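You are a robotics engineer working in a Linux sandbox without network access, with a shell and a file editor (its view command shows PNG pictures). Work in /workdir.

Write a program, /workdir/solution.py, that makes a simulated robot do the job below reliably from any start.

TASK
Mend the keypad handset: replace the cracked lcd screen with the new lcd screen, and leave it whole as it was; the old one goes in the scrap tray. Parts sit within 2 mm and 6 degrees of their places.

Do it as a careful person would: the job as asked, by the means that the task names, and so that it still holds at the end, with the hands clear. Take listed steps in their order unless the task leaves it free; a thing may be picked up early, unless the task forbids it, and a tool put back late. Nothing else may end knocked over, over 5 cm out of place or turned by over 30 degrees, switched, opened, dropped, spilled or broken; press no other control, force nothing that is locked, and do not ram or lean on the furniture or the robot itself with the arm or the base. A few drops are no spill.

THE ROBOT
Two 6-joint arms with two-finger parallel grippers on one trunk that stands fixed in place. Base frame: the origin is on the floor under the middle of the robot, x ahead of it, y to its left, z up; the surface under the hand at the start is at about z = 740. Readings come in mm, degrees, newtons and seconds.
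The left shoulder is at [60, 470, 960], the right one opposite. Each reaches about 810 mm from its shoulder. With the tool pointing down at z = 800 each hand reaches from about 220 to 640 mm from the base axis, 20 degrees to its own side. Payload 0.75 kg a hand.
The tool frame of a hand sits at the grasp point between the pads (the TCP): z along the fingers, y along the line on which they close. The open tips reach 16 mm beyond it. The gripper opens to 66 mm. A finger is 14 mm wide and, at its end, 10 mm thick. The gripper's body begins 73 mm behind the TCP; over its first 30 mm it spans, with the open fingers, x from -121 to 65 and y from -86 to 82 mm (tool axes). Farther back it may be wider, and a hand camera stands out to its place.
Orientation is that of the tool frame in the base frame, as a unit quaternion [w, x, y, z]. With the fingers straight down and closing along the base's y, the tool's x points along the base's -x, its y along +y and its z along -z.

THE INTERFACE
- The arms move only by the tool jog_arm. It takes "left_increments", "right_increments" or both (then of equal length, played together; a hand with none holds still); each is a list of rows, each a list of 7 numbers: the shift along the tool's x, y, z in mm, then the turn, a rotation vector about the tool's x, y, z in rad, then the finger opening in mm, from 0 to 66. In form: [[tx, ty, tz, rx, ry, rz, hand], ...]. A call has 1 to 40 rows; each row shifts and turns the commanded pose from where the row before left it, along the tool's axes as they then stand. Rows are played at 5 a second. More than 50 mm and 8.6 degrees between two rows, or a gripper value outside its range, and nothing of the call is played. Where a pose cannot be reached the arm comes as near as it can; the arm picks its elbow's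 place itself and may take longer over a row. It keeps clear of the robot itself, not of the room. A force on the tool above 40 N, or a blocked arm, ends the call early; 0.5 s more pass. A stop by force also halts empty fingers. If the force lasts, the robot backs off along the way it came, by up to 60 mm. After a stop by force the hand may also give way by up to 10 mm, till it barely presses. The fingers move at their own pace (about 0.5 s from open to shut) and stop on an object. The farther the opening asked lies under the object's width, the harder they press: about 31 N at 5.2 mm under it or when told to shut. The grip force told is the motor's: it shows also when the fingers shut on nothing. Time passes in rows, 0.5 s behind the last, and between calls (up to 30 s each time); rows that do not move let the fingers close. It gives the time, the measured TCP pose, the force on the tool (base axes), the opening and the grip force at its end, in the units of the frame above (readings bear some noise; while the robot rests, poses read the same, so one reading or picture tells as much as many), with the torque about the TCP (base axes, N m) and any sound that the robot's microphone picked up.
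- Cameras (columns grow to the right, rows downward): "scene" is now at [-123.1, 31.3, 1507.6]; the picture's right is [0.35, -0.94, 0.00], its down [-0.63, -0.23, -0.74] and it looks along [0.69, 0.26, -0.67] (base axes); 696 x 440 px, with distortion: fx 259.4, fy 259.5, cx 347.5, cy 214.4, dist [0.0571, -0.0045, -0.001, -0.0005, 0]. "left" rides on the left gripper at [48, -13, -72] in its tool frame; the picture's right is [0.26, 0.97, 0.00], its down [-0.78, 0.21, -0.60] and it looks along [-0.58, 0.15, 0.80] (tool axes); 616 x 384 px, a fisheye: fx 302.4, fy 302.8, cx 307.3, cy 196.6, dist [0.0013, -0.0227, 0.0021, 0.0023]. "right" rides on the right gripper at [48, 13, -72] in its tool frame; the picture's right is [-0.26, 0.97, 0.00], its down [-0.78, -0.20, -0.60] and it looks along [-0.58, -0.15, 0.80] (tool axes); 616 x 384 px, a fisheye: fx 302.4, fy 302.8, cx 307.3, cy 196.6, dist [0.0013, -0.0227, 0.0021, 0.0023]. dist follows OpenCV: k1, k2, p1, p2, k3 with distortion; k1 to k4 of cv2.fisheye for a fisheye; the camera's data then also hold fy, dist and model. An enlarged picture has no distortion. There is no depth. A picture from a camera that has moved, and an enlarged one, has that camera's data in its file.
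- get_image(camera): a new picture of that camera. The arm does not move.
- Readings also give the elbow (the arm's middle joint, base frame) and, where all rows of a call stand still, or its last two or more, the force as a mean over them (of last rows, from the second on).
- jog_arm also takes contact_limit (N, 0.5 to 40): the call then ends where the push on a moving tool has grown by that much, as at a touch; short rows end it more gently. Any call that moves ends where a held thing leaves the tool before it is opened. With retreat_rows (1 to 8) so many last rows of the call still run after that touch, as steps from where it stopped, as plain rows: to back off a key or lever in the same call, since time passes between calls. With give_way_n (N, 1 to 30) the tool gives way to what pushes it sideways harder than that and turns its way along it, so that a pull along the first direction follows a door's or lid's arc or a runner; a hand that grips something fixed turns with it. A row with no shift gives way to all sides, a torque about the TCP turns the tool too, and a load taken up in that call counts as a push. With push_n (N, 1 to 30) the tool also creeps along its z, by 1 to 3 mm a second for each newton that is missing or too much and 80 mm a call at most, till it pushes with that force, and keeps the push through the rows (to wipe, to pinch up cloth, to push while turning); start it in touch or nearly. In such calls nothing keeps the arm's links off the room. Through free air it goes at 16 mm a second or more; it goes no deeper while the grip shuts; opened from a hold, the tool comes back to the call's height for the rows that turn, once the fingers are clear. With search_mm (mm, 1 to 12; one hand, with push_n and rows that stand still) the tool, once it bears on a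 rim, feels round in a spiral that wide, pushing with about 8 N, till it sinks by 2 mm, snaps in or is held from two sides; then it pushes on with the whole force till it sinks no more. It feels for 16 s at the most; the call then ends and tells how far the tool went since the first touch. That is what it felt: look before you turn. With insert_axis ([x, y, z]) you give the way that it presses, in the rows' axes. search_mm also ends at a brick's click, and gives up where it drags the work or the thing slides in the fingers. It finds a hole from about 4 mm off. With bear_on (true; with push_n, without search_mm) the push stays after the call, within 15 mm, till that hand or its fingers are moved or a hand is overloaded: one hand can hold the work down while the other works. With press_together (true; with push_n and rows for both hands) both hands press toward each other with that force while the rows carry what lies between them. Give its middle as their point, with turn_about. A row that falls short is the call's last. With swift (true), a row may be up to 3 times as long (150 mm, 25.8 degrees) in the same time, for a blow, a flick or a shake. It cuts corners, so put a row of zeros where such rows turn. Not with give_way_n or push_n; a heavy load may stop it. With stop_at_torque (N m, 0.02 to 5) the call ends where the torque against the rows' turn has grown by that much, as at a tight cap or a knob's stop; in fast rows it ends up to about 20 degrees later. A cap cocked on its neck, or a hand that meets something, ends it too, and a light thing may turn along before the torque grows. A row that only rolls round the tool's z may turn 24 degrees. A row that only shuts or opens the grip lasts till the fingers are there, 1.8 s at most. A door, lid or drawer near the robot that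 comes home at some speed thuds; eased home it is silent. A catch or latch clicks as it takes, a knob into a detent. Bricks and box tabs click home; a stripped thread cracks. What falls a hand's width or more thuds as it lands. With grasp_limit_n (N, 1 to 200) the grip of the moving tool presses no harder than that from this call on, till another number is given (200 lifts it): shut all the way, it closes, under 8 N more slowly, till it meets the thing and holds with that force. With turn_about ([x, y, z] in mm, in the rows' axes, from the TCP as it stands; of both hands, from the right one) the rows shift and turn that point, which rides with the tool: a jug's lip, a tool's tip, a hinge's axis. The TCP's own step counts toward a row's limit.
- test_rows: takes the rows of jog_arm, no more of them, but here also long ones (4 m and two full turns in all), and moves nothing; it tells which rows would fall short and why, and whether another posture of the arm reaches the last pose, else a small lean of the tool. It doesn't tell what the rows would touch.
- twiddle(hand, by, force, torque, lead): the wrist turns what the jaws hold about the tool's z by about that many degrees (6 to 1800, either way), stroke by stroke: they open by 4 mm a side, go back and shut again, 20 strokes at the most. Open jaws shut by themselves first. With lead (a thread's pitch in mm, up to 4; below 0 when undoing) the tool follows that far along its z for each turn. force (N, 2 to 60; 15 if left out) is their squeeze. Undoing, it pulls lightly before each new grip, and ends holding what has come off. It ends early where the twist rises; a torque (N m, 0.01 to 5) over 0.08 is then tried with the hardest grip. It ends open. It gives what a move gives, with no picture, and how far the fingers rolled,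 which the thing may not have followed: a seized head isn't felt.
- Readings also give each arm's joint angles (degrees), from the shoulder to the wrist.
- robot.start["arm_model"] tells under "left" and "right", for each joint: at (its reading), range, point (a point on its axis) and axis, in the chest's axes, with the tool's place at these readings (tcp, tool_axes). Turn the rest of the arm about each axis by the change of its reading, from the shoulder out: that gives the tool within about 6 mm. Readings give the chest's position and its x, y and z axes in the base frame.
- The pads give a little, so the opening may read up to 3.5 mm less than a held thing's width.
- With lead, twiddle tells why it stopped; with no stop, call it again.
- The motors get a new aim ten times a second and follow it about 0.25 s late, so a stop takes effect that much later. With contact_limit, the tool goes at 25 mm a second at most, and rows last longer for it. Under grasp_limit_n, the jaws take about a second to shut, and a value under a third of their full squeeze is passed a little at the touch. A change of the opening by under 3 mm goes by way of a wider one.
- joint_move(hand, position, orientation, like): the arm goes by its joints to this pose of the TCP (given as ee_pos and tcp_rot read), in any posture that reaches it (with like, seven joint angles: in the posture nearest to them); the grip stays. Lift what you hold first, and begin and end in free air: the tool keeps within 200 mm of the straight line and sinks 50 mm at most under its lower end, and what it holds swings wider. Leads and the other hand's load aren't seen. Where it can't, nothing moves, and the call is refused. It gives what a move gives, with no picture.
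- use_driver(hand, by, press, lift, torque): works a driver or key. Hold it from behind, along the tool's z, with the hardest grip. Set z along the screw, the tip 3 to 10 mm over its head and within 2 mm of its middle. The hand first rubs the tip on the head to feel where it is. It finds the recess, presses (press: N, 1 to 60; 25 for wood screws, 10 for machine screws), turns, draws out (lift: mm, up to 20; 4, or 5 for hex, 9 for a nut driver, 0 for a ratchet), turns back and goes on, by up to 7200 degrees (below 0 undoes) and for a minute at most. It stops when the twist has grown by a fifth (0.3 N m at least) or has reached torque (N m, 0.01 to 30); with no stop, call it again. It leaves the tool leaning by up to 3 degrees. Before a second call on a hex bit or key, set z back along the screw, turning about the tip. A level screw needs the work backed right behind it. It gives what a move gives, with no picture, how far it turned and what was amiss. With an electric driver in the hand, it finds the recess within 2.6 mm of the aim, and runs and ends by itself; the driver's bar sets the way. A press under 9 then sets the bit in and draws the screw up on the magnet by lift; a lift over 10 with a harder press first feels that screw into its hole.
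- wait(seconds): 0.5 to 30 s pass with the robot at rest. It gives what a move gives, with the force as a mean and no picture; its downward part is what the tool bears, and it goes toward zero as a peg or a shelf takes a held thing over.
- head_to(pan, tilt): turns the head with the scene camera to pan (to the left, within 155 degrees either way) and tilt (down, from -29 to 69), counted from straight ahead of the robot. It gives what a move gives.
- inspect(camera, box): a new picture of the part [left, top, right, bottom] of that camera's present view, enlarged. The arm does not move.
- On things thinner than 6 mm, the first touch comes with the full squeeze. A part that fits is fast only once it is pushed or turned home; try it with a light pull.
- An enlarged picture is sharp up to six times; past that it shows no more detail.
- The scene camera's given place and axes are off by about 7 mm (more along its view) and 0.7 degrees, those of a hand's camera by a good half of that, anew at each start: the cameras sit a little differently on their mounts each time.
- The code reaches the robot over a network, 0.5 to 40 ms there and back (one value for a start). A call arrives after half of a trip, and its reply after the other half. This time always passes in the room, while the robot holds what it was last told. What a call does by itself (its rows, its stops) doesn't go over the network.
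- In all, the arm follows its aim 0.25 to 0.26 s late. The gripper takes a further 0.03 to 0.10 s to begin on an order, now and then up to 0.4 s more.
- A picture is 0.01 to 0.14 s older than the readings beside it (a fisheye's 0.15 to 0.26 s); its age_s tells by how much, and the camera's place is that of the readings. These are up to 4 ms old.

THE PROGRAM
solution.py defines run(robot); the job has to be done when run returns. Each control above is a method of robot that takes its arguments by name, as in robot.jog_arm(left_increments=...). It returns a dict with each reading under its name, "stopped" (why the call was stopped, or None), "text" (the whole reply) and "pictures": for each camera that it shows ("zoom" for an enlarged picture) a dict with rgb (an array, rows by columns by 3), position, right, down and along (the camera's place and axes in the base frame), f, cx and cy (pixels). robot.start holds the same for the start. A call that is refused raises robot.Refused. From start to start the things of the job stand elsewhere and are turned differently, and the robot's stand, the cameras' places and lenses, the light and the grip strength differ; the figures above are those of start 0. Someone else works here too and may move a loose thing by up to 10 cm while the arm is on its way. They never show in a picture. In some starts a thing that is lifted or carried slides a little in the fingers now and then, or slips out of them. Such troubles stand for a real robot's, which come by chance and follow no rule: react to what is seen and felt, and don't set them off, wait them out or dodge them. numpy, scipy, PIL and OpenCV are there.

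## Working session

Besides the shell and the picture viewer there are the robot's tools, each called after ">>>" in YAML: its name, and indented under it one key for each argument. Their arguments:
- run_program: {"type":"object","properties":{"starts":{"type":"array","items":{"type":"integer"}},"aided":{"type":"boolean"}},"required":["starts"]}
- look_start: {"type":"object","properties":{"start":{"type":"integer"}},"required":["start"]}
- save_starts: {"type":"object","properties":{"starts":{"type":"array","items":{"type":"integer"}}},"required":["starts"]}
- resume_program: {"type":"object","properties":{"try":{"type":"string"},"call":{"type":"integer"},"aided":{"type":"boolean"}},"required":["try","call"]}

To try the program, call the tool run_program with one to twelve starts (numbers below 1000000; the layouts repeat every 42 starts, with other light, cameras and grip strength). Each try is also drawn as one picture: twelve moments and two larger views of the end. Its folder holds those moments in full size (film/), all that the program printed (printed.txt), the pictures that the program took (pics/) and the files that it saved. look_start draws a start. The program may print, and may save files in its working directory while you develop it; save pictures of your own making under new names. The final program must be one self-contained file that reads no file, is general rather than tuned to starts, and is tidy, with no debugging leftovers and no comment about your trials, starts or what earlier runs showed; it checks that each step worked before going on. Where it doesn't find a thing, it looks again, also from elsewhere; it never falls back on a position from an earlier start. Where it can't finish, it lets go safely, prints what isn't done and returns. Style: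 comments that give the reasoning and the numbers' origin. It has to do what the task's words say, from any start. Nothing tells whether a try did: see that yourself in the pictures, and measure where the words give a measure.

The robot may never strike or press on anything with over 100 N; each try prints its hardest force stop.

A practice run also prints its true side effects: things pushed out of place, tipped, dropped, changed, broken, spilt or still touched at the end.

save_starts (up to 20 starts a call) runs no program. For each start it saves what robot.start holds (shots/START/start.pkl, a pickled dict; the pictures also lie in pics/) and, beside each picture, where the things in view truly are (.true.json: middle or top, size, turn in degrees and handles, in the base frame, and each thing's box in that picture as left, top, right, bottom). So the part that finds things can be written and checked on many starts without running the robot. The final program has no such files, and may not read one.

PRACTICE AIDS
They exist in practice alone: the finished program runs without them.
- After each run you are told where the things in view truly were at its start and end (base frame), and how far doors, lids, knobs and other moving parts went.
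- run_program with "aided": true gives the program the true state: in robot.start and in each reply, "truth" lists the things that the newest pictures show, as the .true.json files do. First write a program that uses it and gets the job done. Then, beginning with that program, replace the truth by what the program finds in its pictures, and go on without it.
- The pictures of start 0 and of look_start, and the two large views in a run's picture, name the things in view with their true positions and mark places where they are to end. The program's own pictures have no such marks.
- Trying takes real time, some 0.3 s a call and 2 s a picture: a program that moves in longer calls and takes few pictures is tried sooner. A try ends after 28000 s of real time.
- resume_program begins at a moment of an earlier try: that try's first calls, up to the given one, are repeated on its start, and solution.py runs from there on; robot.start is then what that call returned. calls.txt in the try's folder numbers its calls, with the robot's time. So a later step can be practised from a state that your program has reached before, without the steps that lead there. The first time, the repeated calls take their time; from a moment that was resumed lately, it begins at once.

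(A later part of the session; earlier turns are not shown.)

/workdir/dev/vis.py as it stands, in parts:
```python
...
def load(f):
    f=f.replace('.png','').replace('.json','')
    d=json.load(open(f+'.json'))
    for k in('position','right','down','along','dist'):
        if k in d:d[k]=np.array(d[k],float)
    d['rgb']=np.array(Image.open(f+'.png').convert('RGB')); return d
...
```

```bash
cd /workdir; sed -n 1,400p dev/job.py
```

```text
# ---------------------------------------------------------------- the job

class Job:
    def __init__(self, robot):
        self.robot = robot
        self.sounds = []
        self.left, self.right = Arm(robot, "left", self.sounds), Arm(robot, "right", self.sounds)
        self.arm = self.right
        self.scene = camera_pose(robot.start["pictures"]["scene"])
        self.scene_error = np.zeros(3)
        self.phone = Phone()
        self.board = Site("spare screen board", board_edges, (85, 65), 10,
                          [(0, 0, 85, 65, -5), (-45, 27, 16, 11, 3), (41, 27, 16, 11, 3), (2, -35, 44, 12, 3)])
        self.tray = Site("scrap tray", tray_edges, (40, 55), 4,
                         [(0, 0, 40, 55, 0), (38, 0, 2, 55, 18), (-38, 0, 2, 55, 18), (0, 53, 40, 2, 18),
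                          (0, -53, 40, 2, 18)])
        front = Face(front_edges, front_signs, (-1, 1)), Face(front_back_edges)
        bezel = Face(bezel_edges, bezel_signs, (-3.8, 3.8), True), Face(bezel_back_edges, symmetric=True)
        lcd = Face(lcd_edges), Face(lcd_back_edges, symmetric=True)
        self.front = Part("front", front, (57.9, 25.2), (-2, 5.8), FRONT_WINDOWS, pose(), pose(2, -37, 4.9), -3.5, 3.5)
        self.bezel = Part("bezel", bezel, (25.3, 20.3), (0, 5.1), [(-21.5, 21.5, 16.5, 1)],
                          pose(23.75), pose(40, 28, -5), 1.6, 3.8, 0.7)
        self.old = Part("cracked screen", lcd, (23, 18), (0, 4), [], pose(23.75), None, 0.6, 1.6)
        self.new = Part("new screen", lcd, (23, 18), (0, 4), [], pose(23.75), pose(-44, 28, 3), 0.6, 1.6, 0.3)
        self.sites = (self.phone, self.board, self.tray)
        self.parts = (self.front, self.bezel, self.old, self.new)
        self.stack = [self.new, self.bezel, self.front]
        self.plan = [(self.park, self.front), (self.park, self.bezel), (self.scrap, self.old),
                     (self.seat, self.new), (self.seat, self.bezel), (self.seat, self.front)]

    # ---- what lies where

    @property
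    def table(self):
        return self.phone.pose[2, 3] - self.phone.level

    def others(self, part):
        return [other for other in self.parts if other is not part and other is not self.arm.load]

    def ground(self, points, part, margin=0.0):
        """How high things reach under each point, or within margin mm of it, leaving that part out."""
        heights = np.full(len(points), self.table)
        for thing in (*self.sites, *self.others(part)):
            local = apply(inv(thing.pose), points)
            for x, y, half_x, half_y, top in thing.blocks:
                over = np.all(np.abs(local[:, :2] - [x, y]) < np.add([half_x, half_y], margin), axis=1)
                heights[over] = np.maximum(heights, points[:, 2] - local[:, 2] + top)[over]
        return heights

    def sunk(self, part, T):
        """How far the part at T would be sunk into what is under it; below zero, it would hover."""
        points = part.underside(T, 3.0)
        return (self.ground(points, part) - points[:, 2]).max()

    def latches(self):
        """How many parts are latched, by the snaps and pops heard since the phone lay open."""
        count = 0
        for sound in self.sounds:
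            count = count + 1 if sound == "snap" else max(count - 1, 0)
        return count

    def fast(self, part):
        """The screen has no latch, the bezel has the first and the front the second."""
        return self.latches() >= self.stack.index(part)

    # ---- getting about

    def stand_aside(self, arm):
        if arm.tips[2, 3] < TABLE + 150:
            arm.move(raised(arm.tips, 60), step=15)
        aside = hand_pose(FINGER_SKEW, 300, 330 if arm is self.left else -330, TABLE + 240)
        arm.move(aside, step=40, free=False)
        arm.place(arm.joints_for(aside))

    def travel(self, target, grip=None):
        arm = self.arm
        way = gap(arm.tips, target)
        if norm(way[:2]) > 20 or norm(way[3:]) > 20:
            lowest = 0.0
            if arm.load:
                lowest = min(0, *(arm.load.underside(T @ arm.load.held)[:, 2].min() - T[2, 3]
                                  for T in (arm.tips, target)))
            height = max(target[2, 3], self.phone.pose[2, 3] + 22 - lowest)
            if arm.tips[2, 3] < height - 4:
                arm.move(raised(arm.tips, height - arm.tips[2, 3]), step=12)
            if height > target[2, 3] + 4:
                arm.move(raised(target, height - target[2, 3]), grip=grip)
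        arm.move(target, grip=grip)

    def use(self, arm):
        """Hands the work over to that arm; the other one makes room."""
        if arm is not self.arm:
            self.stand_aside(self.arm)
            self.arm = arm
        if not arm.calibrated:
            self.meet(self.phone if arm is self.right or arm.least_lean(self.phone.pose) < 30 else self.tray)

    # ---- looking with the scene camera

    def scene_view(self, spot, half_width):
        way = spot - self.scene[:3, 3]
        self.robot.head_to(pan=float(np.degrees(np.arctan2(way[1], way[0]))),
                           tilt=float(min(np.degrees(np.arctan2(-way[2], norm(way[:2]))), 68)))
        lens = self.robot.start["pictures"]["scene"]
        half = np.array([1, 0.72]) * lens["f"] * half_width / norm(way)
        middle = np.array([lens["cx"], lens["cy"]])
        picture = self.robot.inspect(camera="scene", box=[int(v) for v in (*(middle - half), *(middle + half))])
        picture = picture["pictures"]["zoom"]
        self.scene = moved(camera_pose(picture), self.scene_error)
        return prepare(picture)

    def spot(self, site, picture, x, y, radius):
        height = TABLE + site.level if site.pose is None else site.pose[2, 3]
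        fit = site.find(picture, inv(self.scene) @ pose(x, y, height), radius, 90, 0.5, 0.3)
        note("spot", site, fit, picture, self.scene)
        if fit.share < 0.45 or fit.hits < 16:
            return False
        site.pose = levelled(self.scene @ fit.T)
        return True

    def survey(self, *sites):
        self.stand_aside(self.arm)
        for y, half_width in [(-50, 560), (-250, 400), (150, 400), (-50, 700)]:
            picture = self.scene_view(np.array([450, y, TABLE]), half_width)
            sites = [site for site in sites if not self.spot(site, picture, 450, y, 380)]
            if not sites:
                return
        raise Trouble(f"the {sites[0].name} was not found")

    def look_again(self, site):
        other = self.board if site is self.phone else self.phone
        if self.arm is self.right:
            over = pose(*other.pose[:2, 3], self.phone.pose[2, 3] + 35)
            self.travel(over @ hand_pose(self.arm.least_lean(over)))
            if self.spot(site, self.scene_view(site.pose[:3, 3], 300), *site.pose[:2, 3], 150):
                return
        self.survey(site)

    # ---- looking with a hand's camera

    def view(self, points, solids=()):
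        """A picture of the points, masked where the fingers or parts hide them."""
        arm, part = self.arm, self.arm.load
        if part:
            points = np.vstack([points, part.corners(arm.tips @ part.held, 4)])
        picture = arm.photo(points)
        hidden = finger_solids(arm.opening, inv(arm.camera))
        if part:
            self.see_held(prepare(picture))
            hidden.append(part.solid(inv(arm.camera) @ part.held, 1.2))
        return prepare(picture, hidden + [other.solid(inv(arm.eye) @ other.pose, 3) for other in solids])

    def view_from_above(self, spot, radius, solids=()):
        """A picture from where the fingers hide little of what lies round the spot."""
        above = spot @ pose(-25, 0, 90)
        self.travel(above @ hand_pose(self.arm.least_lean(above)), 66)
        return self.view(apply(spot, list(product((-radius, radius), (-radius, radius), [0]))), solids)

    def see_held(self, picture):
        arm, part = self.arm, self.arm.load
        guess = inv(arm.camera) @ part.held
        fit = part.face.fit(picture, guess, [1.5, 0.5, 1.5, 3, 3, 2], 0.7)
        if fit.share < 0.88:
            fits = [part.face.fit(picture, guess @ pose(z=z, roll=roll), [1.5, 0.5, 1.5, 3, 3, 2], 1.5)
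                    for z, roll in product((0, -2, -4), (0, 4, -4))]
            if max(other.share for other in [fit] + fits) < 0.75:
                fits += [part.face.find(picture, guess @ pose(z=-1.5, roll=roll, pitch=pitch), 12, 8, 3, 4, 2)
                         for roll, pitch in [(0, 0), (5, 0), (-5, 0), (0, 8), (0, -8), (0, 16), (0, -16)]]
            fit = max([fit] + fits, key=lambda f: f.merit() - 2 * min(norm((inv(guess) @ f.T)[:2, 3]), 3))
        note("held", part, fit, picture, arm.camera, was=part.held)
        if fit.share < 0.45:
            raise Trouble(f"the {part.name} does not show between the fingers")
        part.held = arm.camera @ fit.T

    def see_site(self, site, picture, radius, height, tilt):
        """The site's pose in the camera's axes, or None."""
        guess = inv(self.arm.eye) @ levelled(site.pose)
        best = still = site.fit(picture, guess, [5, 5, height, tilt, tilt, 3], 8)
        for z in (0, -2 * height, 2 * height):
            best = max(best, site.find(picture, guess @ pose(z=z), radius, 15, height, tilt), key=Fit.merit)
            if best.signs or best.share > 0.8:
                break
        if not best.signs and best.spread[:2].max() > 3.0:
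            best = still
        note("site", site, best, picture, self.arm.eye)
        return best.T if best.signs or best.hits >= 12 and best.share > 0.55 else None

    def accept(self, site, T):
        if site is self.phone:
            self.arm.level_by(T)
        site.pose = self.arm.eye @ T

    def meet(self, site):
        """A hand's first look, from high above, which shows how the hand is tilted and shifted."""
        arm = self.arm
        for attempt in range(3):
            if not arm.calibrated:
                arm.calibrate()
            picture = self.view_from_above(levelled(site.pose) @ pose(-15 * attempt, 0, 20 * attempt), 110)
            T = self.see_site(site, picture, 80, 6, 3)
            if arm.calibrated and T is not None:
                arm.level_by(T)
                if arm is self.left:
                    arm.shift = arm.shift + gap(arm.eye @ T, site.pose)[:3].clip(-20, 20)
                site.pose = arm.eye @ T
                note("met", arm.side, to_vector(arm.twist)[3:], arm.shift)
                return
            self.survey(site)
        arm.calibrated = False
        raise Trouble(f"the {arm.side} hand's camera does not find its fingers and the {site.name}")

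    def visit(self, site, hand, grip=None, height=3.0, tilt=0.6):
        """Brings the tips to hand, a pose in the site's frame, and sees the site from there."""
        arm = self.arm
        for _ in range(6):
            self.travel(levelled(site.pose) @ hand, grip)
            in_front = [self.front] if site is self.board and self.front.site is site else []
            picture = self.view(site.corners(site.pose, 15), in_front)
            T = self.see_site(site, picture, 35, height, tilt)
            if T is None:
                self.look_again(site)
                continue
            self.accept(site, T)
            if arm.off(site.pose @ hand) < 15:
                return picture
        raise Trouble(f"the hand's camera does not find the {site.name}")

    def glance(self):
        """A new picture of the phone after a short move, and its pose from that."""
        phone, arm = self.phone, self.arm
        picture = self.view(phone.corners(phone.pose))
        fit = phone.fit(picture, inv(arm.eye) @ phone.pose, [1, 1, 1, 0.3, 0.3, 0.3])
        note("glance", phone, fit, picture, arm.eye)
        T = fit.T if fit.signs else self.see_site(phone, picture, 20, 3.0, 0.6)
        if T is None:
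            raise Trouble("the phone is no longer where it was")
        self.accept(phone, T)
        return picture

    def see_lying(self, part, radius, picture=None):
        """Looks for the part within radius mm of where it should lie; tells whether it is there."""
        eye = self.arm.eye
        picture = picture or self.view(part.corners(part.pose, radius))
        best = Fit(None, 0, 0, None)
        trials = [(z, 0, 0) for z in (0, -5, 5, -10, 10)] + [(0, 0, 12), (0, 0, -12), (0, 12, 0), (0, -12, 0)]
        for z, roll, pitch in trials:
            guess = inv(eye) @ raised(part.pose, z) @ pose(roll=roll, pitch=pitch)
            best = max(part.face.find(picture, guess, radius, radius, 3, 4, 3), best, key=Fit.merit)
            if best.share > 0.75 and best.hits > 40:
                break
        note("lying", part, best, picture, eye, site=self.phone)
        if best.share < 0.6 or best.merit() < 25:
            part.site, part.place, part.lost = None, part.pose, True
        else:
            part.lies_at(eye @ best.T, part.site if norm(gap(part.pose, eye @ best.T)[:3]) < 20 else None)
        return not part.lost

    def seek(self, part, picture, eye, spot, radius, height):
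        """Looks for a lost part within radius mm of the spot, at any turn, on the table or on a thing."""
        fits = []
        for level, face in product((2, 16, 32), part.faces):
            guess = inv(eye) @ pose(*spot[:2, 3], self.table + level - part.heights[0])
            for T in search(picture, guess, face.model(guess), radius, 90 if face.symmetric else 180, 1.5, 3):
                for roll, pitch in [(0, 0), (14, 0), (-14, 0), (0, 14), (0, -14)]:
                    fit = face.find(picture, T @ pose(roll=roll, pitch=pitch), 4, 8, height, 6, 1)
                    if fit.share > 0.6 and fit.merit() > 28 and abs(self.sunk(part, eye @ fit.T)) < 9:
                        fits.append(fit)
        if not fits:
            note("seek", part, fit, picture, eye, site=self.phone)
            return False
        best = part.likeliest(picture, max(fits, key=lambda f: f.merit() * f.share))
        part.face = best.face
        note("found", part, best, picture, eye, site=self.phone)
        T = eye @ best.T
        if part.face.symmetric and T[:3, 0] @ part.pose[:3, 0] < 0:
            T = T @ pose(yaw=180)
        part.lies_at(T)
        return True

    def hunt(self, part):
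        """Looks for a lost part with the hand's camera, and then farther afield with the scene camera."""
        others = [other for other in self.others(part) if other.site is not self.phone]
        spot = pose(*part.pose[:2, 3], self.table + 20)
        if self.arm.least_lean(raised(spot, 90)) < 35:
            picture = self.view_from_above(spot, 90, others)
            if self.seek(part, picture, self.arm.eye, spot, 80, 5):
                return
        self.stand_aside(self.arm)
        for centre in (spot, self.phone.pose, self.board.pose, self.tray.pose):
            picture = self.scene_view(centre[:3, 3], 220)
            picture = prepare(picture, [other.solid(inv(self.scene) @ other.pose, 5) for other in others])
            if self.seek(part, picture, self.scene, centre, 150, 1):
                return
        raise Trouble(f"the {part.name} was not found")

    # ---- choosing a grasp

    def crowding(self, part, grasp):
        """Raises the grasp till the open hand clears what lies round the part; returns a cost for that."""
        T = raised(part.pose, np.clip(self.sunk(part, part.pose), -8, 8))
        points = apply(T @ grasp.hand, hand_points(grasp.width + 7))
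        dips = [(self.ground(points, part, margin) - points[:, 2]).max() for margin in (0, 2.5, 5)]
        lift = np.clip(dips[0] - 1.0, 0, 10)
        grasp.hand = raised(grasp.hand, lift)
        overlap = part.heights[1] - grasp.tip_heights().max()
        return 30 * max(3.0 - overlap, 0) + 100 * (overlap < 1.2) + (np.array(dips[1:]) - lift > 2.0) @ [20, 8]

    def grasps(self, part):
        """The ways to take the part as it lies, each with a cost, the handiest first."""
        favourite = self.left if part is self.old else self.right
        turns, offsets = [0], [0]
        if not part.site:
            turns, offsets = [0, 180] + [90, -90] * (part is not self.front), [0, 10, -10]
        options = []
        for turn in turns:
            slope = np.degrees(np.arcsin((part.pose @ pose(yaw=turn))[2, 1]))
            rolls = [-np.sign(slope) * roll for roll in (0, 4, 8, 12) if roll < max(abs(slope), 1)]
            for arm, offset, roll, lean in product((self.left, self.right), offsets, rolls, range(-28, 47, 2)):
                grasp = Grasp(arm, part, lean, turn, offset, roll)
                cost = abs(lean - FINGER_SKEW) + abs(offset) + 2 * abs(roll) + 17 * (arm is not favourite)
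                cost += 40 * part.misses.count(grasp.kind) - 8 * bool(part.grasp and part.grasp.kind == grasp.kind)
                options.append((cost, grasp))
        return sorted(options, key=lambda option: option[0])

    def choose(self, part, goal, only=None):
        """Picks the handiest grasp within reach; goal tells whether a grasp serves to put the part down."""
        if self.needs_turning(part):
            goal = self.serves_to_turn
        least, best = np.inf, None
        for cost, grasp in self.grasps(part):
            if cost >= least:
                break
            cost += 0 if part.site else self.crowding(part, grasp)
            if cost < least and grasp.arm.reaches(part.pose @ grasp.hand):
                grasp.direct = only in (None, grasp.arm) and goal(part, grasp)
                if cost + 60 * (not grasp.direct) < least:
                    least, best = cost + 60 * (not grasp.direct), grasp
        if best is None:
            raise Trouble(f"the {part.name} lies out of reach")
        note("chose", best.arm.side, best.kind[1:], best.lean, to_vector(best.hand @ hand_pose(0))[2:4].round(1), best.direct, round(least))
        part.grasp = best

    def needs_turning(self, part):
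        return part.flipped and part is not self.old

    def serves_to_turn(self, part, grasp):
        return grasp.lean <= -26 and grasp.behind >= 28

    def reaches_rest(self, part, grasp):
        return grasp.straight and grasp.arm.reaches(self.board.pose @ part.rest @ grasp.hand)

    def reaches_seat(self, part, grasp):
        return grasp.straight and grasp.arm.reaches(self.phone.pose @ part.seat @ grasp.hand)

    def reaches_tray(self, part, grasp):
        return self.over_tray(part, grasp.arm, inv(grasp.hand)) is not None

    # ---- taking and letting go

    def over(self, part):
        """The tips' pose above their place at the part, clear of all things."""
        hand = part.pose @ part.grasp.hand
        return raised(hand, max(30, self.phone.pose[2, 3] + 22 - hand[2, 3]))

    def locate(self, part, goal):
        """Chooses a grasp, brings the open hand over the part and sees it from there."""
        seen = False
        for _ in range(8):
            if part.lost:
                self.hunt(part)
            self.choose(part, goal)
            if part.grasp.arm is not self.arm or not self.arm.calibrated:
                self.use(part.grasp.arm)
                self.choose(part, goal, self.arm)
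                seen = False
                if part.grasp.arm is not self.arm:
                    continue
            way = gap(self.arm.tips, self.over(part))
            if seen and norm(way[:3]) < 15 and norm(way[3:]) < 12:
                return
            if part.site is self.phone:
                self.visit(self.phone, inv(self.phone.pose) @ self.over(part), part.grasp.width + 7)
                seen = True
            else:
                self.travel(self.over(part), part.grasp.width + 7)
                seen = self.see_lying(part, 30)
        raise Trouble(f"the hand's camera does not find the {part.name}")

    def sight(self, part):
        """Sees the part anew from close by; returns how far the tips are from their place at it."""
        if part.site is self.phone:
            self.glance()
        elif not self.see_lying(part, 6):
            raise Trouble(f"the {part.name} is no longer where it was")
        turn = part.grasp.hand[:3, 1]
        off = (inv(part.pose) @ self.arm.tips - part.grasp.hand)[:3, 3]
        return np.array([off @ np.cross(turn, [0, 0, 1]), off @ turn, off[2]])
```

```bash
cd /workdir; sed -n 400,760p dev/job.py
```

```text
    def come_down(self, part):
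        """Brings the open fingers down on both sides of the part."""
        arm, hand = self.arm, part.grasp.hand
        clear = part.heights[1] + 2.5 - part.grasp.tip_heights().min()
        arm.move(part.pose @ raised(hand, clear + 15), step=8, rest=False)
        arm.land(part.pose @ raised(hand, clear + 2))
        self.sight(part)
        arm.land_within(part.pose @ raised(hand, clear), 1.2, 1.0, 4)
        sag, blocked = arm.sag.copy(), 0
        for attempt in range(12):
            arm.land(part.pose @ hand)
            off = self.sight(part)
            note("beside", off)
            allowed = np.array([1.2, 0.35, 0.5]) * (1 + attempt / 8)
            if not part.site:
                allowed += np.array([1.0, 0.3, 0.4]) * min(attempt + 1, 3)
            if np.all(np.abs(off) < np.minimum(allowed, [4, 2, 2])):
                return
            if off[2] > 2.5:
                arm.sag, blocked = sag.copy(), blocked + 1
            if blocked == 2:
                break
        raise Trouble(f"the fingers do not get down beside the {part.name}")

    def learn_seat(self):
        """The bezel, before it first comes off, shows best where the parts belong."""
        picture, eye = self.glance(), self.arm.eye
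        fit = self.bezel.face.find(picture, inv(eye) @ self.bezel.pose, 2, 2, 0.3, 0.3)
        off = to_vector(inv(self.bezel.pose) @ eye @ fit.T)
        note("lying", self.bezel, fit, picture, eye, site=self.phone)
        if fit.share > 0.7 and norm(off[:2]) < 1.8:
            for part in self.parts:
                part.seat = part.seat @ pose(*off[:2])
            self.bezel.place, self.old.place = self.bezel.seat, self.old.seat

    def grip(self, part):
        arm = self.arm
        part.misses.append(part.grasp.kind)
        self.come_down(part)
        if part is self.bezel and part.site is self.old.site is self.phone:
            self.learn_seat()
        before = arm.tips
        arm.close()
        note("gripped", gap(before, arm.tips), arm.opening)
        play = to_vector(inv(part.pose @ part.grasp.hand) @ arm.tips) * [1, 0, 1, 0, 1, 0]
        part.held = inv(part.grasp.hand @ from_vector(play))
        part.lies_at(part.pose)
        if not arm.holds(part.grasp.width):
            raise Trouble(f"the fingers did not get hold of the {part.name}")
        arm.load, part.misses = part, []
        self.phone.closed = False

    def lift(self):
        arm, target = self.arm, self.arm.tips
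        arm.move(raised(target, 10), step=1.5, free=False, rest=False)
        arm.move(raised(target, 22), step=6)

    def fetch(self, part, goal, there):
        """Takes the part so that it can be brought to its goal, unless it turns out to be there."""
        for _ in range(8):
            if not self.arm.load:
                self.locate(part, goal)
                if there(part):
                    return False
                self.grip(part)
                self.lift()
            if not part.grasp.direct:
                self.set_aside(part)
            elif self.needs_turning(part):
                self.turn_over(part)
            else:
                return True
        raise Trouble(f"no grasp was found that gets the {part.name} to its place")

    def let_go(self):
        arm, part = self.arm, self.arm.load
        part.lies_at(arm.tips @ part.held)
        arm.load = None
        arm.set_grip(part.grasp.width + 6)
        arm.move(raised(arm.tips, 10), step=2.5)
        arm.move(raised(arm.tips, 20), step=8)

    def hanging(self, part, hand, held, spot):
        """The hand shifted so that the held part hangs over the spot, its lowest corner at the spot's height."""
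        points = part.underside(hand @ held)
        return moved(hand, spot - [*points[:, :2].mean(axis=0), points[:, 2].min()])

    def hand_for(self, part, T):
        """The tips' pose that has the held part at T, or, if it has tipped in the fingers, hanging just over T."""
        if part.tipped() < 10:
            return T @ part.cant() @ inv(part.held)
        return self.hanging(part, T @ part.grasp.hand, part.held, apply(T, [0, 0, part.heights[0]]))

    def set_down(self, target):
        arm = self.arm
        arm.move(raised(target, 26), step=8, rest=False)
        arm.land_within(raised(target, 14), 1.5, 1.0, 3)
        arm.land(target, free=False)
        note("set down", gap(target, arm.tips))
        self.let_go()

    def free_spots(self, part, room, near):
        """Spots of the table with room mm free all round, those near that pose and the robot first."""
        phone = levelled(self.phone.pose)
        xs, ys = np.arange(room - 145, 175 - room, 20), np.arange(room - 420, 420 - room, 20)
        spots = apply(phone, list(product(xs, ys, [-self.phone.level])))
        spots = spots[self.ground(spots, part, room) < self.table + 1]
        return sorted(spots, key=lambda spot: norm(spot - near[:3, 3]) + 0.5 * spot[0])

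    def set_aside(self, part):
        """Lays the held part on a free spot, as straight as the arm can, or else back where it came from."""
        best = 90 if self.needs_turning(part) else 0
        yaws = sorted(range(-165, 181, 15), key=lambda yaw: abs(abs(yaw) - best))
        spots = self.free_spots(part, norm(part.half) + 14, (self.tray if part is self.old else self.phone).pose)
        places = (pose(*spot, yaw=yaw_of(self.phone.pose) + yaw) @ pose(z=1 - part.heights[0])
                  for yaw, spot in product(yaws, spots))
        T = next((T for T in places if self.arm.reaches(self.hand_for(part, T))), raised(part.pose, 1))
        note("set aside", to_vector(inv(self.phone.pose) @ T))
        self.travel(raised(self.hand_for(part, T), 30))
        self.view(part.corners(T))
        self.set_down(self.hand_for(part, T))

    def tipping_poses(self, part):
        """Poses of the hand, its fingers nearly level, that stand the held part on its end, and the ways back."""
        arm, length = self.arm, 2 * part.half[0]
        for spot, yaw in product(self.free_spots(part, length / 2 + 20, arm.tips), (0, -20, 20, -40, 40, -60, 60)):
            behind = pose(yaw=yaw)[:3, 0] * -length
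            hand = self.hanging(part, pose(yaw=yaw) @ hand_pose(78), part.held, spot - behind / 2 + [0, 0, 4])
            hand = raised(hand, max(self.table + 12 - apply(hand, hand_points(66))[:, 2].min(), 0))
            back = moved(hand, 0.6 * behind)
            points = np.vstack([apply(T, hand_points(66)) for T in (hand, back)])
            if (points[:, 2] - self.ground(points, part, 20)).min() > 8 and arm.reaches(hand) and arm.reaches(back):
                yield hand, back

    def turn_over(self, part):
        """Stands the held part on its end, a little past upright, and lets it topple onto its other face."""
        arm = self.arm
        hand, back = next(self.tipping_poses(part), (None, None))
        if hand is None:
            raise Trouble(f"there is no room to turn the {part.name} over")
        note("turn over", to_vector(inv(self.phone.pose) @ hand @ hand_pose(-78)))
        self.travel(raised(hand, 45))
        arm.land_within(raised(hand, 14), 3.0, 1.5, 3)
        arm.land(hand, free=False)
        part.lies_at(pose(*((hand + back) / 2)[:2, 3], self.table))
        part.face, part.lost, arm.load = part.faces[not part.flipped], True, None
        arm.set_grip(66)
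        arm.move(back, step=8)
        arm.move(raised(back, 50), step=12)

    # ---- the steps

    def out_of_the_way(self, part):
        points = part.underside(part.pose)
        apart = norm(points - self.new.pose[:3, 3], axis=1).min() > 50
        return apart and points[:, 2].max() < self.phone.pose[2, 3] - 12

    def park(self, part):
        if not self.fetch(part, self.reaches_rest, self.out_of_the_way):
            return
        self.visit(self.board, pose(*part.rest[:2, 3], 42) @ inv(part.held), height=0.5)
        self.set_down(self.hand_for(part, levelled(self.board.pose) @ raised(part.rest, 0.5)))
        if not self.see_lying(part, 12):
            raise Trouble(f"the {part.name} does not show where it was put down")
        off = to_vector(inv(self.board.pose @ part.rest) @ part.pose)
        note("parked", off)
        if norm(off[:2]) < 7 and norm(off[3:]) < 7:
            part.lies_at(part.pose, self.board)

    def in_tray(self, part):
        corners = part.corners(inv(self.tray.pose) @ part.pose)
        note("in tray", to_vector(inv(self.tray.pose) @ part.pose))
        return np.all(np.abs(corners[:, :2]) < np.add(self.tray.half, 3)) and corners[:, 2].min() < 10

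    def over_tray(self, part, arm, held):
        """The hand's pose, in the tray's frame, from which the held part has least far to fall."""
        tray = levelled(self.tray.pose)
        outward = arm.outward(tray)
        nearer = -12 * np.sign(tray[:3, 1] @ outward[:3, 0])
        for (y, drop), lean in product([(0, 3)] + [(nearer, drop) for drop in (3, 10, 17, 25)], range(10, 50, 2)):
            hand = self.hanging(part, outward @ hand_pose(lean), held, apply(tray, [0, y, drop]))
            if apply(hand, [61, 0, -88])[2] > self.phone.pose[2, 3] + 18 and arm.reaches(hand):
                return inv(tray) @ hand
        return None

    def scrap(self, part):
        tray = self.tray
        self.sounds.clear()
        if not self.fetch(part, self.reaches_tray, self.in_tray):
            return
        for look in (True, False):
            hand = self.over_tray(part, self.arm, part.held)
            if hand is None:
                part.grasp.direct = False
                raise Trouble("the scrap tray is out of reach")
            if look:
                self.visit(tray, raised(hand, 58 - hand[2, 3]), height=4, tilt=1.5)
        self.set_down(levelled(tray.pose) @ hand)
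        part.lies_at(pose(*part.pose[:2, 3], tray.pose[2, 3], yaw=yaw_of(part.pose)))
        picture = self.visit(tray, raised(hand, 58 - hand[2, 3]), height=4, tilt=1.5)
        if not self.see_lying(part, 30, picture) or not self.in_tray(part):
            raise Trouble(f"the {part.name} does not show in the tray")

    def seat_pose(self, part):
        return self.hand_for(part, self.phone.pose @ part.seat)

    def lower(self, part):
        """Brings the held part down till it has just entered its seat, or bears lightly on the seat's rim."""
        arm = self.arm
        arm.land_within(raised(self.seat_pose(part), part.rim + 2.5), 0.9, 1.0, 3)
        self.glance()
        if part.well_held():
            error = arm.land(raised(self.seat_pose(part), part.rim - 1.2), free=False)
            note("down", error, arm.force)

    def press_home(self, part):
        """Works the held part into its seat; tells whether it has got as far as this grasp can take it."""
        arm = self.arm
        for pushes in range(6):
            self.glance()
            if part is self.front and not self.fast(self.bezel):
                self.undo(part, "the bezel has come loose under the front")
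            at = to_vector(inv(self.seat_pose(part) @ part.held) @ arm.tips @ part.held)
            note("at", at, part.tip_height().round(1), "r%.1f" % to_vector(part.grasp.hand @ part.held)[3])
            off = norm(at[:2])
            if at[2] < 1.0 and off < 1.3 and self.fast(part):
                return True
            tips_bear = part.depth > 0 and at[2] + part.cant()[2, 3] + part.tip_height() < 1.4
            if tips_bear and off < 0.7 and (self.fast(part) or pushes > 2):
                return True
            if off > 2.5 or norm(at[3:5]) > 1.8 or pushes == 5 or not part.well_held():
                return False
            shift = gap(arm.tips, self.seat_pose(part))[:2]
            if at[2] > 1.3 and off < 0.8:
                arm.stir(shift, 1.5)
                note("stirred", arm.force)
            else:
                arm.nudge(shift, 1.0 + 0.6 * pushes)
                note("nudged", arm.force)
            arm.ease()

    def in_seat(self, part):
        """Whether the part shows in its seat, which it counts as lying in from then on."""
        if norm(gap(part.pose, self.phone.pose @ part.seat)[:3]) > 8 or not self.see_lying(part, 6, self.glance()):
            return False
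        off = to_vector(inv(self.phone.pose @ part.seat) @ part.pose)
        seated = norm(off[:2]) < 1.5 and off[2] < 0.9 and norm(off[3:5]) < 1.5 and abs(off[5]) < 3
        part.lies_at(*((self.phone.pose @ part.seat, self.phone) if seated else (part.pose, None)))
        return seated

    def undo(self, part, why):
        """Plans to lay the part down again and to see to the one under it first."""
        under = self.stack[:self.stack.index(part)][-1:]
        self.plan[:0] = [(self.park, part)] + [(self.seat, other) for other in under]
        raise Trouble(why)

    def seat(self, part):
        phone = self.phone
        carried = self.fetch(part, self.reaches_seat, self.in_seat)
        if carried:
            self.visit(phone, raised(part.seat, 24) @ inv(part.held))
            if part.well_held():
                self.arm.land(raised(self.seat_pose(part), part.rim + 6))
        elif self.fast(part):
            return
        else:
            self.grip(part)
        for attempt in range(8):
            if not part.well_held():
                self.set_down(self.hand_for(part, raised(phone.pose @ part.seat, part.rim)))
                raise Trouble(f"the {part.name} has slid in the fingers")
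            if carried or attempt:
                self.lower(part)
            if self.press_home(part):
                break
        else:
            self.undo(part, f"the {part.name} does not go into its seat")
        self.let_go()
        phone.closed = part is self.front
        if not self.in_seat(part) or not self.fast(part):
            raise Trouble(f"the {part.name} is not fast in its seat")

    def begin(self):
        right, phone, board = self.right, self.phone, self.board
        self.stand_aside(self.left)
        self.survey(*self.sites)
        for part in (self.front, self.bezel, self.old):
            part.lies_at(phone.pose @ part.seat, phone)
        self.new.lies_at(board.pose @ self.new.rest, board)
        spotted = phone.pose
        self.use(right)
        lean = right.least_lean(phone.pose @ self.new.seat)
        picture = self.visit(phone, hand_pose(lean, 0, 0, 32), 60)
        phone.learn_signs(picture, inv(right.eye) @ phone.pose)
        self.scene_error = (phone.pose[:3, 3] - spotted[:3, 3]).clip(-20, 20)
        for site in (board, self.tray):
            site.pose = moved(site.pose, self.scene_error)
        note("lean", lean, to_vector(right.twist), self.scene_error)
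        self.locate(self.new, self.reaches_seat)
        if self.new.site:
            board.pose, self.new.place = levelled(self.new.pose) @ inv(self.new.rest), self.new.rest

    def recover(self):
        arm, part = self.arm, self.arm.load
        if part and not arm.holds(part.grasp.width):
            part.lies_at(arm.tips @ part.held)
            part.lost, arm.load = True, None
        if not arm.load:
            arm.send([raised(arm.command, 3)] * 2, min(arm.opening + 8, 66))
        arm.send([raised(arm.command, height) for height in (8, 20, 30, 30)])
        arm.place(arm.q)

    def mend(self):
        self.begin()
        troubles, shaken = 0, False
        while self.plan:
            step, part = self.plan[0]
            note("=====", step.__name__, part.name)
            try:
                if shaken:
                    self.recover()
                step(part)
                self.plan.pop(0)
                shaken = False
            except Trouble as trouble:
                note("TROUBLE", trouble)
                troubles, shaken = troubles + 1, True
                if troubles > 15:
                    raise

    def withdraw(self):
        """Lays down what is still held and takes the hand away."""
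        if self.arm.load:
            self.recover()
        if self.arm.load:
            self.set_aside(self.arm.load)
        self.stand_aside(self.arm)


def run(robot):
    job = Job(robot)
    for stage in (job.mend, job.withdraw):
        try:
            stage()
        except (Trouble, robot.Refused) as trouble:
            print(f"Stopped, because {trouble}.")
    for step, part in job.plan:
        print(f"Not done: {step.__name__} the {part.name}.")
```

```bash
cd /workdir; cat dev/hook.py dev/drop.py dev/flip.py dev/mk.sh dev/ds.py dev/off.py dev/ed.py dev/s.sh dev/n.sh; cat dev/see.py dev/tr.py
```

```text
# ---------------- dev only
import pickle, traceback
from PIL import Image
np.set_printoptions(linewidth=200,formatter={'float':lambda x:'%.2f'%x})
class Log:
    def __init__(s,robot):
        s.robot=robot; s.start=robot.start; s.Refused=robot.Refused; s.log=[]
    def __getattr__(s,n):
        f=getattr(s.robot,n)
        def g(**kw):
            r=f(**kw)
            d={k:v for k,v in r.items() if k not in('pictures',)}
            s.log.append((n,kw,d))
            for l in r['text'].split('\n'):
                if l.startswith('heard') or 'stopped' in l or 'out of reach' in l: note('   >>',l)
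            return r
        return g
_N={'n':0,'pic':None,'lines':[],'robot':None}
def note(*w,site=None,was=None):
    c=len(_N['robot'].log)
    if len(w)==5 and isinstance(w[2],Fit):
        what,th,fit,pic,eye=w
        if fit.T is None: fit=Fit(pose(z=100),0,0,None)
        lk=fit.face or getattr(th,'face',th)
        if pic['rgb'] is not _N['pic']:
            _N['pic']=pic['rgb']; _N['n']+=1; _N['fits']=[]
            Image.fromarray(pic['rgb']).save('k%03d.jpg'%_N['n'],quality=97)
        _N['fits'].append((what,th.name,fit.T,lk.model(fit.T)))
        pickle.dump(dict(pic={**{k:v for k,v in pic.items() if k not in('rgb','colours')},'clear':cv2.imencode('.png',np.uint8(pic['clear']))[1]},fits=_N['fits'],eye=eye,call=c),open('k%03d.pkl'%_N['n'],'wb'))
        T=eye@fit.T if site is None else inv(site.pose)@eye@fit.T
        if was is not None: T=inv(was)@eye@fit.T
        line='%d k%d %s %s %d/%d+%d %s'%(c,_N['n'],what,th.name+('(BACK)' if hasattr(th,'faces') and lk is th.faces[1] else ''),fit.hits,fit.shown,getattr(fit,'signs',0),to_vector(T))
    else: line='%d   '%c+' '.join(str(x) for x in w)
    _N['lines'].append(line)
_rd=Arm.read; _N['st']=[]
def _read(s,r):
    _rd(s,r)
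    if hasattr(s,'command'): _N['st'].append((len(_N['robot'].log),s.side,s.q.copy(),s.chain.inverse(s.command,s.q),s.chain.forward(s.q),np.r_[r[s.side+'_force'],r[s.side+'_moment']],s.sag.copy()))
Arm.read=_read
_run=run
def run(robot):
    robot=Log(robot); _N['robot']=robot
    try: _run(robot)
    except Exception:
        _N['lines'].append(traceback.format_exc()); print(traceback.format_exc()[-150:])
    finally:
        L=_N['lines']; print('calls',len(robot.log),'downs',sum(' down [' in l and 'set' not in l for l in L),'stirs',sum('stirred' in l for l in L),'lands',sum(' land ' in l for l in L),[l[:90] for l in L if 'TROUBLE' in l])
        pickle.dump(_N['st'],open('st.pkl','wb'))
        open('notes.txt','w').write('\n'.join(_N['lines'])+'\n')
        pickle.dump(({k:v for k,v in robot.start.items() if k!='pictures'},robot.log),open('log.pkl','wb'))


# ---- dev: the fingers are opened on the way, to practise the recovery from drops
_dr = {'n': 0, 'left': None}
_lift = Job.lift
def lift(job):
    _lift(job)
    rng = _dr.setdefault('rng', np.random.default_rng(int(abs(job.robot.start['right_ee_pos'][0])*1000) + SEED))
    name = job.arm.load.name
    count = _dr.setdefault(name, [0]); step = job.plan[0][0].__name__
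    first = not _dr.get((name, step)); _dr[name, step] = True
    _dr['left'] = None
    if first and rng.random() < CHANCE[name]:
        goal = {'park': job.board.pose @ job.arm.load.rest if job.arm.load.rest is not None else None, 'scrap': job.tray.pose, 'seat': job.phone.pose @ job.arm.load.seat}[step]
        _dr['left'] = norm(goal[:2, 3] - job.arm.tips[:2, 3]) * min(rng.uniform(0.05, 1.15), 0.93)
Job.lift = lift
_send = Arm.send
def send(arm, aims, grip=None, **options):
    if arm.load and _dr['left'] is not None:
        at = arm.command
        for k, aim in enumerate(aims):
            _dr['left'] -= norm((aim - at)[:2, 3]); at = aim
            if _dr['left'] < 0:
                _dr['left'] = None
                rows, tool = [], arm.command @ inv(TIP)
                for j, a in enumerate(aims[:k+3]):
                    v = to_vector(inv(tool) @ a @ inv(TIP)); s = max(1, norm(v[:3])/49, norm(v[3:])/8.4); v = v/s
                    shift, turn = np.round(v[:3], 1), np.round(np.radians(v[3:]), 3)
                    tool = tool @ from_vector(np.r_[shift, np.degrees(turn)])
                    rows.append([*shift.tolist(), *turn.tolist(), 0.0 if j < k else float(min(66, arm.load.grasp.width + 6))])
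                arm.command = tool @ TIP
                arm.read(arm.robot.jog_arm(**{arm.side + '_increments': rows[:40]}))
                note('DROP', arm.load.name)
                _send(arm, [arm.command]*4, 0)
                raise Trouble('drop (injected)')
    return _send(arm, aims, grip, **options)
Arm.send = send
SEED = 0
CHANCE = {'front': 0.5, 'bezel': 0.8, 'cracked screen': 0.8, 'new screen': 0.9}


# ---- dev: turn parts over, to see their backs
def _turn(job, part):
    part.lies_at(part.pose)
    old = Job.needs_turning
    Job.needs_turning = lambda s, p: p is part
    done = []
    t = Job.turn_over
    def once(s, p):
        t(s, p); done.append(1); raise StopIteration
    Job.turn_over = once
    try: job.fetch(part, None, lambda p: False)
    except StopIteration: pass
    finally: Job.turn_over, Job.needs_turning = t, old
    spot = pose(*part.pose[:2, 3], job.table + 5)
    for dx, dz in [(-25, 100), (-10, 55), (0, 28)]:
        for yaw in (0, 50):
            above = spot @ pose(yaw=yaw) @ pose(dx, 0, dz)
            job.travel(above @ hand_pose(job.arm.least_lean(above)), 60)
            pic = job.view(apply(spot, list(product((-60, 60), (-60, 60), [0]))))
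            note('shot', part, Fit(inv(job.arm.eye) @ spot, 0, 0, None), pic, job.arm.eye, site=job.phone)
def mend(job):
    job.begin()
    for part, steps in [(job.new, 0), (job.front, 0), (job.bezel, 0)]:
        note('=====', 'flip', part.name)
        try:
            if part.site is job.phone or part is job.new:
                job.fetch(part, lambda p, g: True, lambda p: False); job.set_aside(part)
            _turn(job, part)
            job.hunt(part)
        except Trouble as t:
            note('TROUBLE', t); job.withdraw()
Job.mend = mend
#!/bin/bash
cd /workdir; cat dev/core.py dev/things.py dev/job.py "$@" > solution.py; python3 -c "import solution"
# list of kept pictures of loose parts with the truth
import pickle,glob,re,numpy as np,sys
N={'front':'phone front','bezel':'screen bezel','cracked screen':'cracked lcd screen','new screen':'new lcd screen'}
out=[]
for D in sorted(glob.glob('/workdir/runs/0[3-9]*_start*')):
    try: s,log=pickle.load(open(D+'/log.pkl','rb')); notes=open(D+'/notes.txt').read().split('\n')
    except Exception: continue
    run=D.split('/')[-1].replace('_start',':'); last={}; cnt={}
    ph=next(t for t in s['truth'] if t['name']=='phone holder')['centre']
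    for l in notes:
        m=re.match(r'(\d+) k(\d+) (found|seek|lying|shot) (front|bezel|cracked screen|new screen)',l)
        if not m: continue
        c,k,what,name=int(m[1]),int(m[2]),m[3],m[4]
        t=next((t for _,_,e in log[:c][::-1] for t in e.get('truth') or [] if t['name']==N[name]),None)
        if t is None: continue
        key=(name,tuple(np.round(np.array(t['centre'])/6)),round(t['tilt']/5))
        if what in('found','seek','shot'): last[name]=key
        if last.get(name)!=key: continue
        cnt[key,what]=cnt.get((key,what),0)+1
        if cnt[key,what]>(6 if what=='shot' else 3 if what=='lying' else 2): continue
        out.append(dict(run=run,k=k,what=what,name=name,centre=t['centre'],yaw=t['yaw'],tilt=t['tilt'],phone=ph))
pickle.dump(out,open('/workdir/dev/ds.pkl','wb'))
from collections import Counter
print(len(out),Counter((o['name'][:5],o['what'] in('found','seek'),o['tilt']>90) for o in out))
import sys,json,glob,pickle; sys.path.insert(0,'/workdir/dev')
exec(open('/workdir/dev/core.py').read()); exec(open('/workdir/dev/devtools.py').read())
from scipy.optimize import least_squares
def kept(f):
    d=pickle.load(open(f+'.pkl','rb')); d['pic']['rgb']=np.array(Image.open(f+'.png').convert('RGB')); return d
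def ortho(pic,T,x,y,z,s,grid=10):
    X,Y=np.meshgrid(x[1]-(np.arange(int((x[1]-x[0])*s))+.5)/s,y[1]-(np.arange(int((y[1]-y[0])*s))+.5)/s,indexing='ij')
    uv=pixels(pic,apply(T,np.stack([X,Y,0*X+z],-1))).astype(np.float32)
    im=cv2.remap(pic['rgb'],uv[...,0],uv[...,1],cv2.INTER_CUBIC)
    if grid:
        for a in range(int(np.ceil(x[0]/grid))*grid,x[1],grid):
            for b in range(int(np.ceil(y[0]/grid))*grid,y[1],grid):
                cv2.circle(im,(int((y[1]-b)*s),int((x[1]-a)*s)),2 if a==0 or b==0 else 1,(255,0,255),-1)
    return im
def bundle(pics,Ts,modelf,par,free,rngs=(8,4,3)):
    par=dict(par);Ts=list(Ts)
    for rng in rngs:
        eyes=[inv(T)[:3,3] for T in Ts]; D=[]
        for i,(p,T,e) in enumerate(zip(pics,Ts,eyes)):
            M,ok,_=measure_edges(p,T,modelf(par,e,i),rng);D.append((M,ok))
        n=len(free);v=np.zeros(n+6*len(pics))
        def res(i,v):
            q=dict(par);q.update({k:par[k]+x for k,x in zip(free,v)})
            return misses(pics[i],Ts[i]@from_vector(v[n+6*i:n+6*i+6]),modelf(q,eyes[i],i)[D[i][1]],D[i][0][D[i][1]])
        r=[];J=[]
        for i in range(len(pics)):
            r0=res(i,v);Ji=np.zeros((len(r0),len(v)))
            for k in [*range(n),*range(n+6*i,n+6*i+6)]:
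                u=v.copy();u[k]+=1e-4;Ji[:,k]=(res(i,u)-r0)/1e-4
            r.append(r0);J.append(Ji)
        r=np.concatenate(r);J=np.vstack(J)
        for sc in (4,2,1,1,1,1,1):
            s=sc*rng/6;w=s**2/(s**2+(r+J@v)**2)**2
            H=J.T@(w[:,None]*J)+np.diag(np.r_[np.ones(n)*.1,np.ones(len(v)-n)*.05]);v=np.linalg.solve(H,-J.T@(w*r))
        par.update({k:par[k]+x for k,x in zip(free,v)})
        Ts=[T@from_vector(v[n+6*i:n+6*i+6]) for i,T in enumerate(Ts)]
    sd=np.sqrt(np.diag(inv(H)))[:n]*.4
    print('med %.2f'%np.median(np.abs(r+J@v)),' '.join('%s=%.2f(%.2f)'%(k,par[k],s) for k,s in zip(free,sd)))
    return par,Ts
def rectn(x0,x1,y0,y1,z,c,m=1,n=(5,5),sides='rfln'):
    ends={"r":((x0+m,y0,z),(x1-m,y0,z)),"f":((x1,y0+m,z),(x1,y1-m,z)),"l":((x1-m,y1,z),(x0+m,y1,z)),"n":((x0,y1-m,z),(x0,y0+m,z))}
    return np.vstack([line(*ends[s],c,norm(np.subtract(*ends[s]))/n[s in'fn']) for s in sides]+[np.zeros((0,9))])
def show(ims,cols,f='/tmp/m.png',scale=1):
    H=max(i.shape[0] for i in ims);W=max(i.shape[1] for i in ims);m=np.zeros((H*((len(ims)+cols-1)//cols),W*cols,3),np.uint8)
    for k,i in enumerate(ims): m[k//cols*H:k//cols*H+i.shape[0],k%cols*W:k%cols*W+i.shape[1]]=i
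    if scale!=1:m=cv2.resize(m,None,fx=scale,fy=scale,interpolation=cv2.INTER_AREA)
    Image.fromarray(m).save(f)
def K(run,k):
    D=glob.glob('/workdir/runs/%s'%(run.replace(':','_start') if ':' in run else run+'_*'))[0]+'/'
    d=pickle.load(open(D+'k%03d.pkl'%k,'rb')); d['pic']['rgb']=np.array(Image.open(D+'k%03d.jpg'%k)); c=d['pic'].get('clear'); d['pic']=prepare(d['pic'])
    if c is not None: d['pic']['clear']=np.float32(cv2.imdecode(c,0))
    return d
np.set_printoptions(linewidth=200,formatter={'float':lambda x:'%.2f'%x})
class Ed:
    def __init__(s,f): s.p='/workdir/dev/'+f; s.s=open(s.p).read()
    def rep(s,a,b):
        assert s.s.count(a)>=1,a
        s.s=s.s.replace(a,b); return s
    def between(s,a,b,new):
        i=s.s.index(a); j=s.s.index(b,i); s.s=s.s[:i]+new+s.s[j:]; return s
    def save(s): open(s.p,'w').write(s.s)
#!/bin/bash
# s.sh run : short story of a run
/workdir/dev/n.sh $1 "spot|glance| land |held |site |chose|calibrated|lying|in tray|over tray|set down|parked|lean|meet" | sed -E 's/\[([^ ]+ [^ ]+ [^ ]+) [^]]*\]/[\1]/; s/\] \[.*/]/' | awk '/beside/{n++;last=$3" "$4" "$5;next} {if(n){printf " %dx%s",n,last;n=0} if($2=="=====") printf "\n%s %s %s:",$1,$3,$4; else {$1=""; sub(/>> heard: /,""); sub(/stirred.*/,"S"); sub(/nudged.*/,"N"); printf "%s",$0}} END{print ""}' | cut -c1-${2:-900}
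#!/bin/bash
# n.sh run [pattern to drop]
cat /workdir/runs/$1/notes.txt | grep -E "^[0-9]|Error|Trouble:" | grep -Ev "${2:-glance|held|visit|spot}" | cut -c1-120 | sed 's/  */ /g; s/\([[ -]\)0\./\1./g'
# usage: see.py run cols scale k1 k2 ...   (draws the fits of kept pictures)
exec(open('/workdir/dev/off.py').read())
ims=[]
for k in sys.argv[4:]:
    raw=k.endswith('r'); k=int(k.rstrip('r'))
    d=K(sys.argv[1],k); p=d['pic']
    im=p['rgb'].copy()
    if not raw: im[cv2.morphologyEx(np.uint8(p['clear']),cv2.MORPH_GRADIENT,np.ones((2,2),np.uint8))>0]=(0,255,255)
    for what,name,T,e in ([] if raw else d['fits']):
        if not len(e): continue
        sp,ok,_=measure_edges(p,T,e,3.0); ok&=np.abs(misses(p,T,e,sp))<1
        a,b,_=piece_pixels(p,T,e)
        for u,v,o in zip(a,b,ok):
            if np.abs(np.r_[u,v]).max()<5000: cv2.line(im,tuple(np.rint((u*.8+v*.2)*8).astype(int)),tuple(np.rint((u*.2+v*.8)*8).astype(int)),(0,255,0) if o else (255,0,255),1,cv2.LINE_AA,3)
    cv2.putText(im,str(k),(5,25),0,.9,(255,255,0),2); ims.append(im)
show(ims,int(sys.argv[2]),scale=float(sys.argv[3]))
import pickle,glob,sys
run=sys.argv[1]; D=glob.glob('/workdir/runs/%s'%(run.replace(':','_start') if ':' in run else run+'_*'))[0]
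s,log=pickle.load(open(D+'/log.pkl','rb'))
a,b=int(sys.argv[2]),int(sys.argv[3]); last={}
for i,(n,kw,d) in enumerate(log,1):
    if not a<=i<=b: continue
    out=[]
    for it in d.get('truth') or []:
        if any(w in it['name'] for w in sys.argv[4:]):
            k='%s y%d t%d %s'%([int(v) for v in it['centre']],it['yaw'],it['tilt'],[int(v) for v in it['foot_top_z']])
            if last.get(it['name'])!=k: out.append(it['name'][:12]+' '+k)
            last[it['name']]=k
    if out or d.get('heard'): print(i,d.get('heard') or '',' | '.join(out))
```

```bash
cd /workdir; python3 dev/ds.py; python3 - <<'E'
import pickle
ds=pickle.load(open('dev/ds.pkl','rb'))
for o in ds:
    if o['tilt']>90: print(o['run'],o['k'],o['what'],o['name'],[round(v) for v in o['centre']],round(o['yaw']),round(o['tilt']))
E
```

```text
228 Counter({('bezel', False, False): 82, ('bezel', True, False): 32, ('new s', False, False): 23, ('front', False, True): 19, ('crack', False, False): 16, ('new s', True, False): 12, ('bezel', False, True): 12, ('front', False, False): 9, ('crack', True, False): 8, ('front', True, True): 6, ('crack', True, True): 4, ('front', True, False): 3, ('bezel', True, True): 2})
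038:90 33 seek cracked screen [327, 265, 742] -175 180
038:90 34 seek cracked screen [327, 265, 742] -175 180
039:85 10 found front [464, -137, 748] 84 172
039:85 11 lying front [464, -137, 748] 84 172
039:85 12 lying front [464, -137, 748] 84 172
039:85 13 lying front [464, -137, 748] 84 172
039:85 31 seek cracked screen [512, 12, 742] 94 180
039:85 32 seek cracked screen [512, 12, 742] 94 180
039:89 21 found front [398, -39, 744] 112 180
039:89 22 lying front [398, -39, 744] 112 180
039:93 75 found front [367, -89, 744] 88 180
039:93 76 lying front [367, -89, 744] 88 180
039:93 77 lying front [367, -89, 744] 88 180
039:93 78 lying front [367, -89, 744] 88 180
039:93 79 found front [367, -89, 744] 88 180
041:0 22 shot front [490, -301, 744] -30 180
041:0 23 shot front [490, -301, 744] -30 180
041:0 24 shot front [490, -301, 744] -30 180
041:0 25 shot front [490, -301, 744] -30 180
041:0 26 shot front [490, -301, 744] -30 180
041:0 27 shot front [490, -301, 744] -30 180
041:0 28 found front [490, -301, 744] -30 180
041:0 38 shot bezel [526, -207, 742] -119 180
041:0 39 shot bezel [526, -207, 742] -119 180
041:0 40 shot bezel [526, -207, 742] -119 180
041:0 41 shot bezel [526, -207, 742] -119 180
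041:0 42 shot bezel [526, -207, 742] -119 180
041:0 43 shot bezel [526, -207, 742] -119 180
041:0 44 found bezel [526, -207, 742] -119 180
041:1 24 shot front [466, -350, 744] -29 180
041:1 25 shot front [466, -350, 744] -29 180
041:1 26 shot front [466, -350, 744] -29 180
041:1 27 shot front [466, -350, 744] -29 180
041:1 28 shot front [466, -350, 744] -29 180
041:1 29 shot front [466, -350, 744] -29 180
041:1 30 found front [466, -350, 744] -29 180
041:1 40 shot bezel [498, -424, 742] -45 180
041:1 41 shot bezel [498, -424, 742] -45 180
041:1 42 shot bezel [498, -424, 742] -45 180
041:1 43 shot bezel [498, -424, 742] -45 180
041:1 44 shot bezel [498, -424, 742] -45 180
041:1 45 shot bezel [498, -424, 742] -45 180
041:1 46 found bezel [498, -424, 742] -45 180
```

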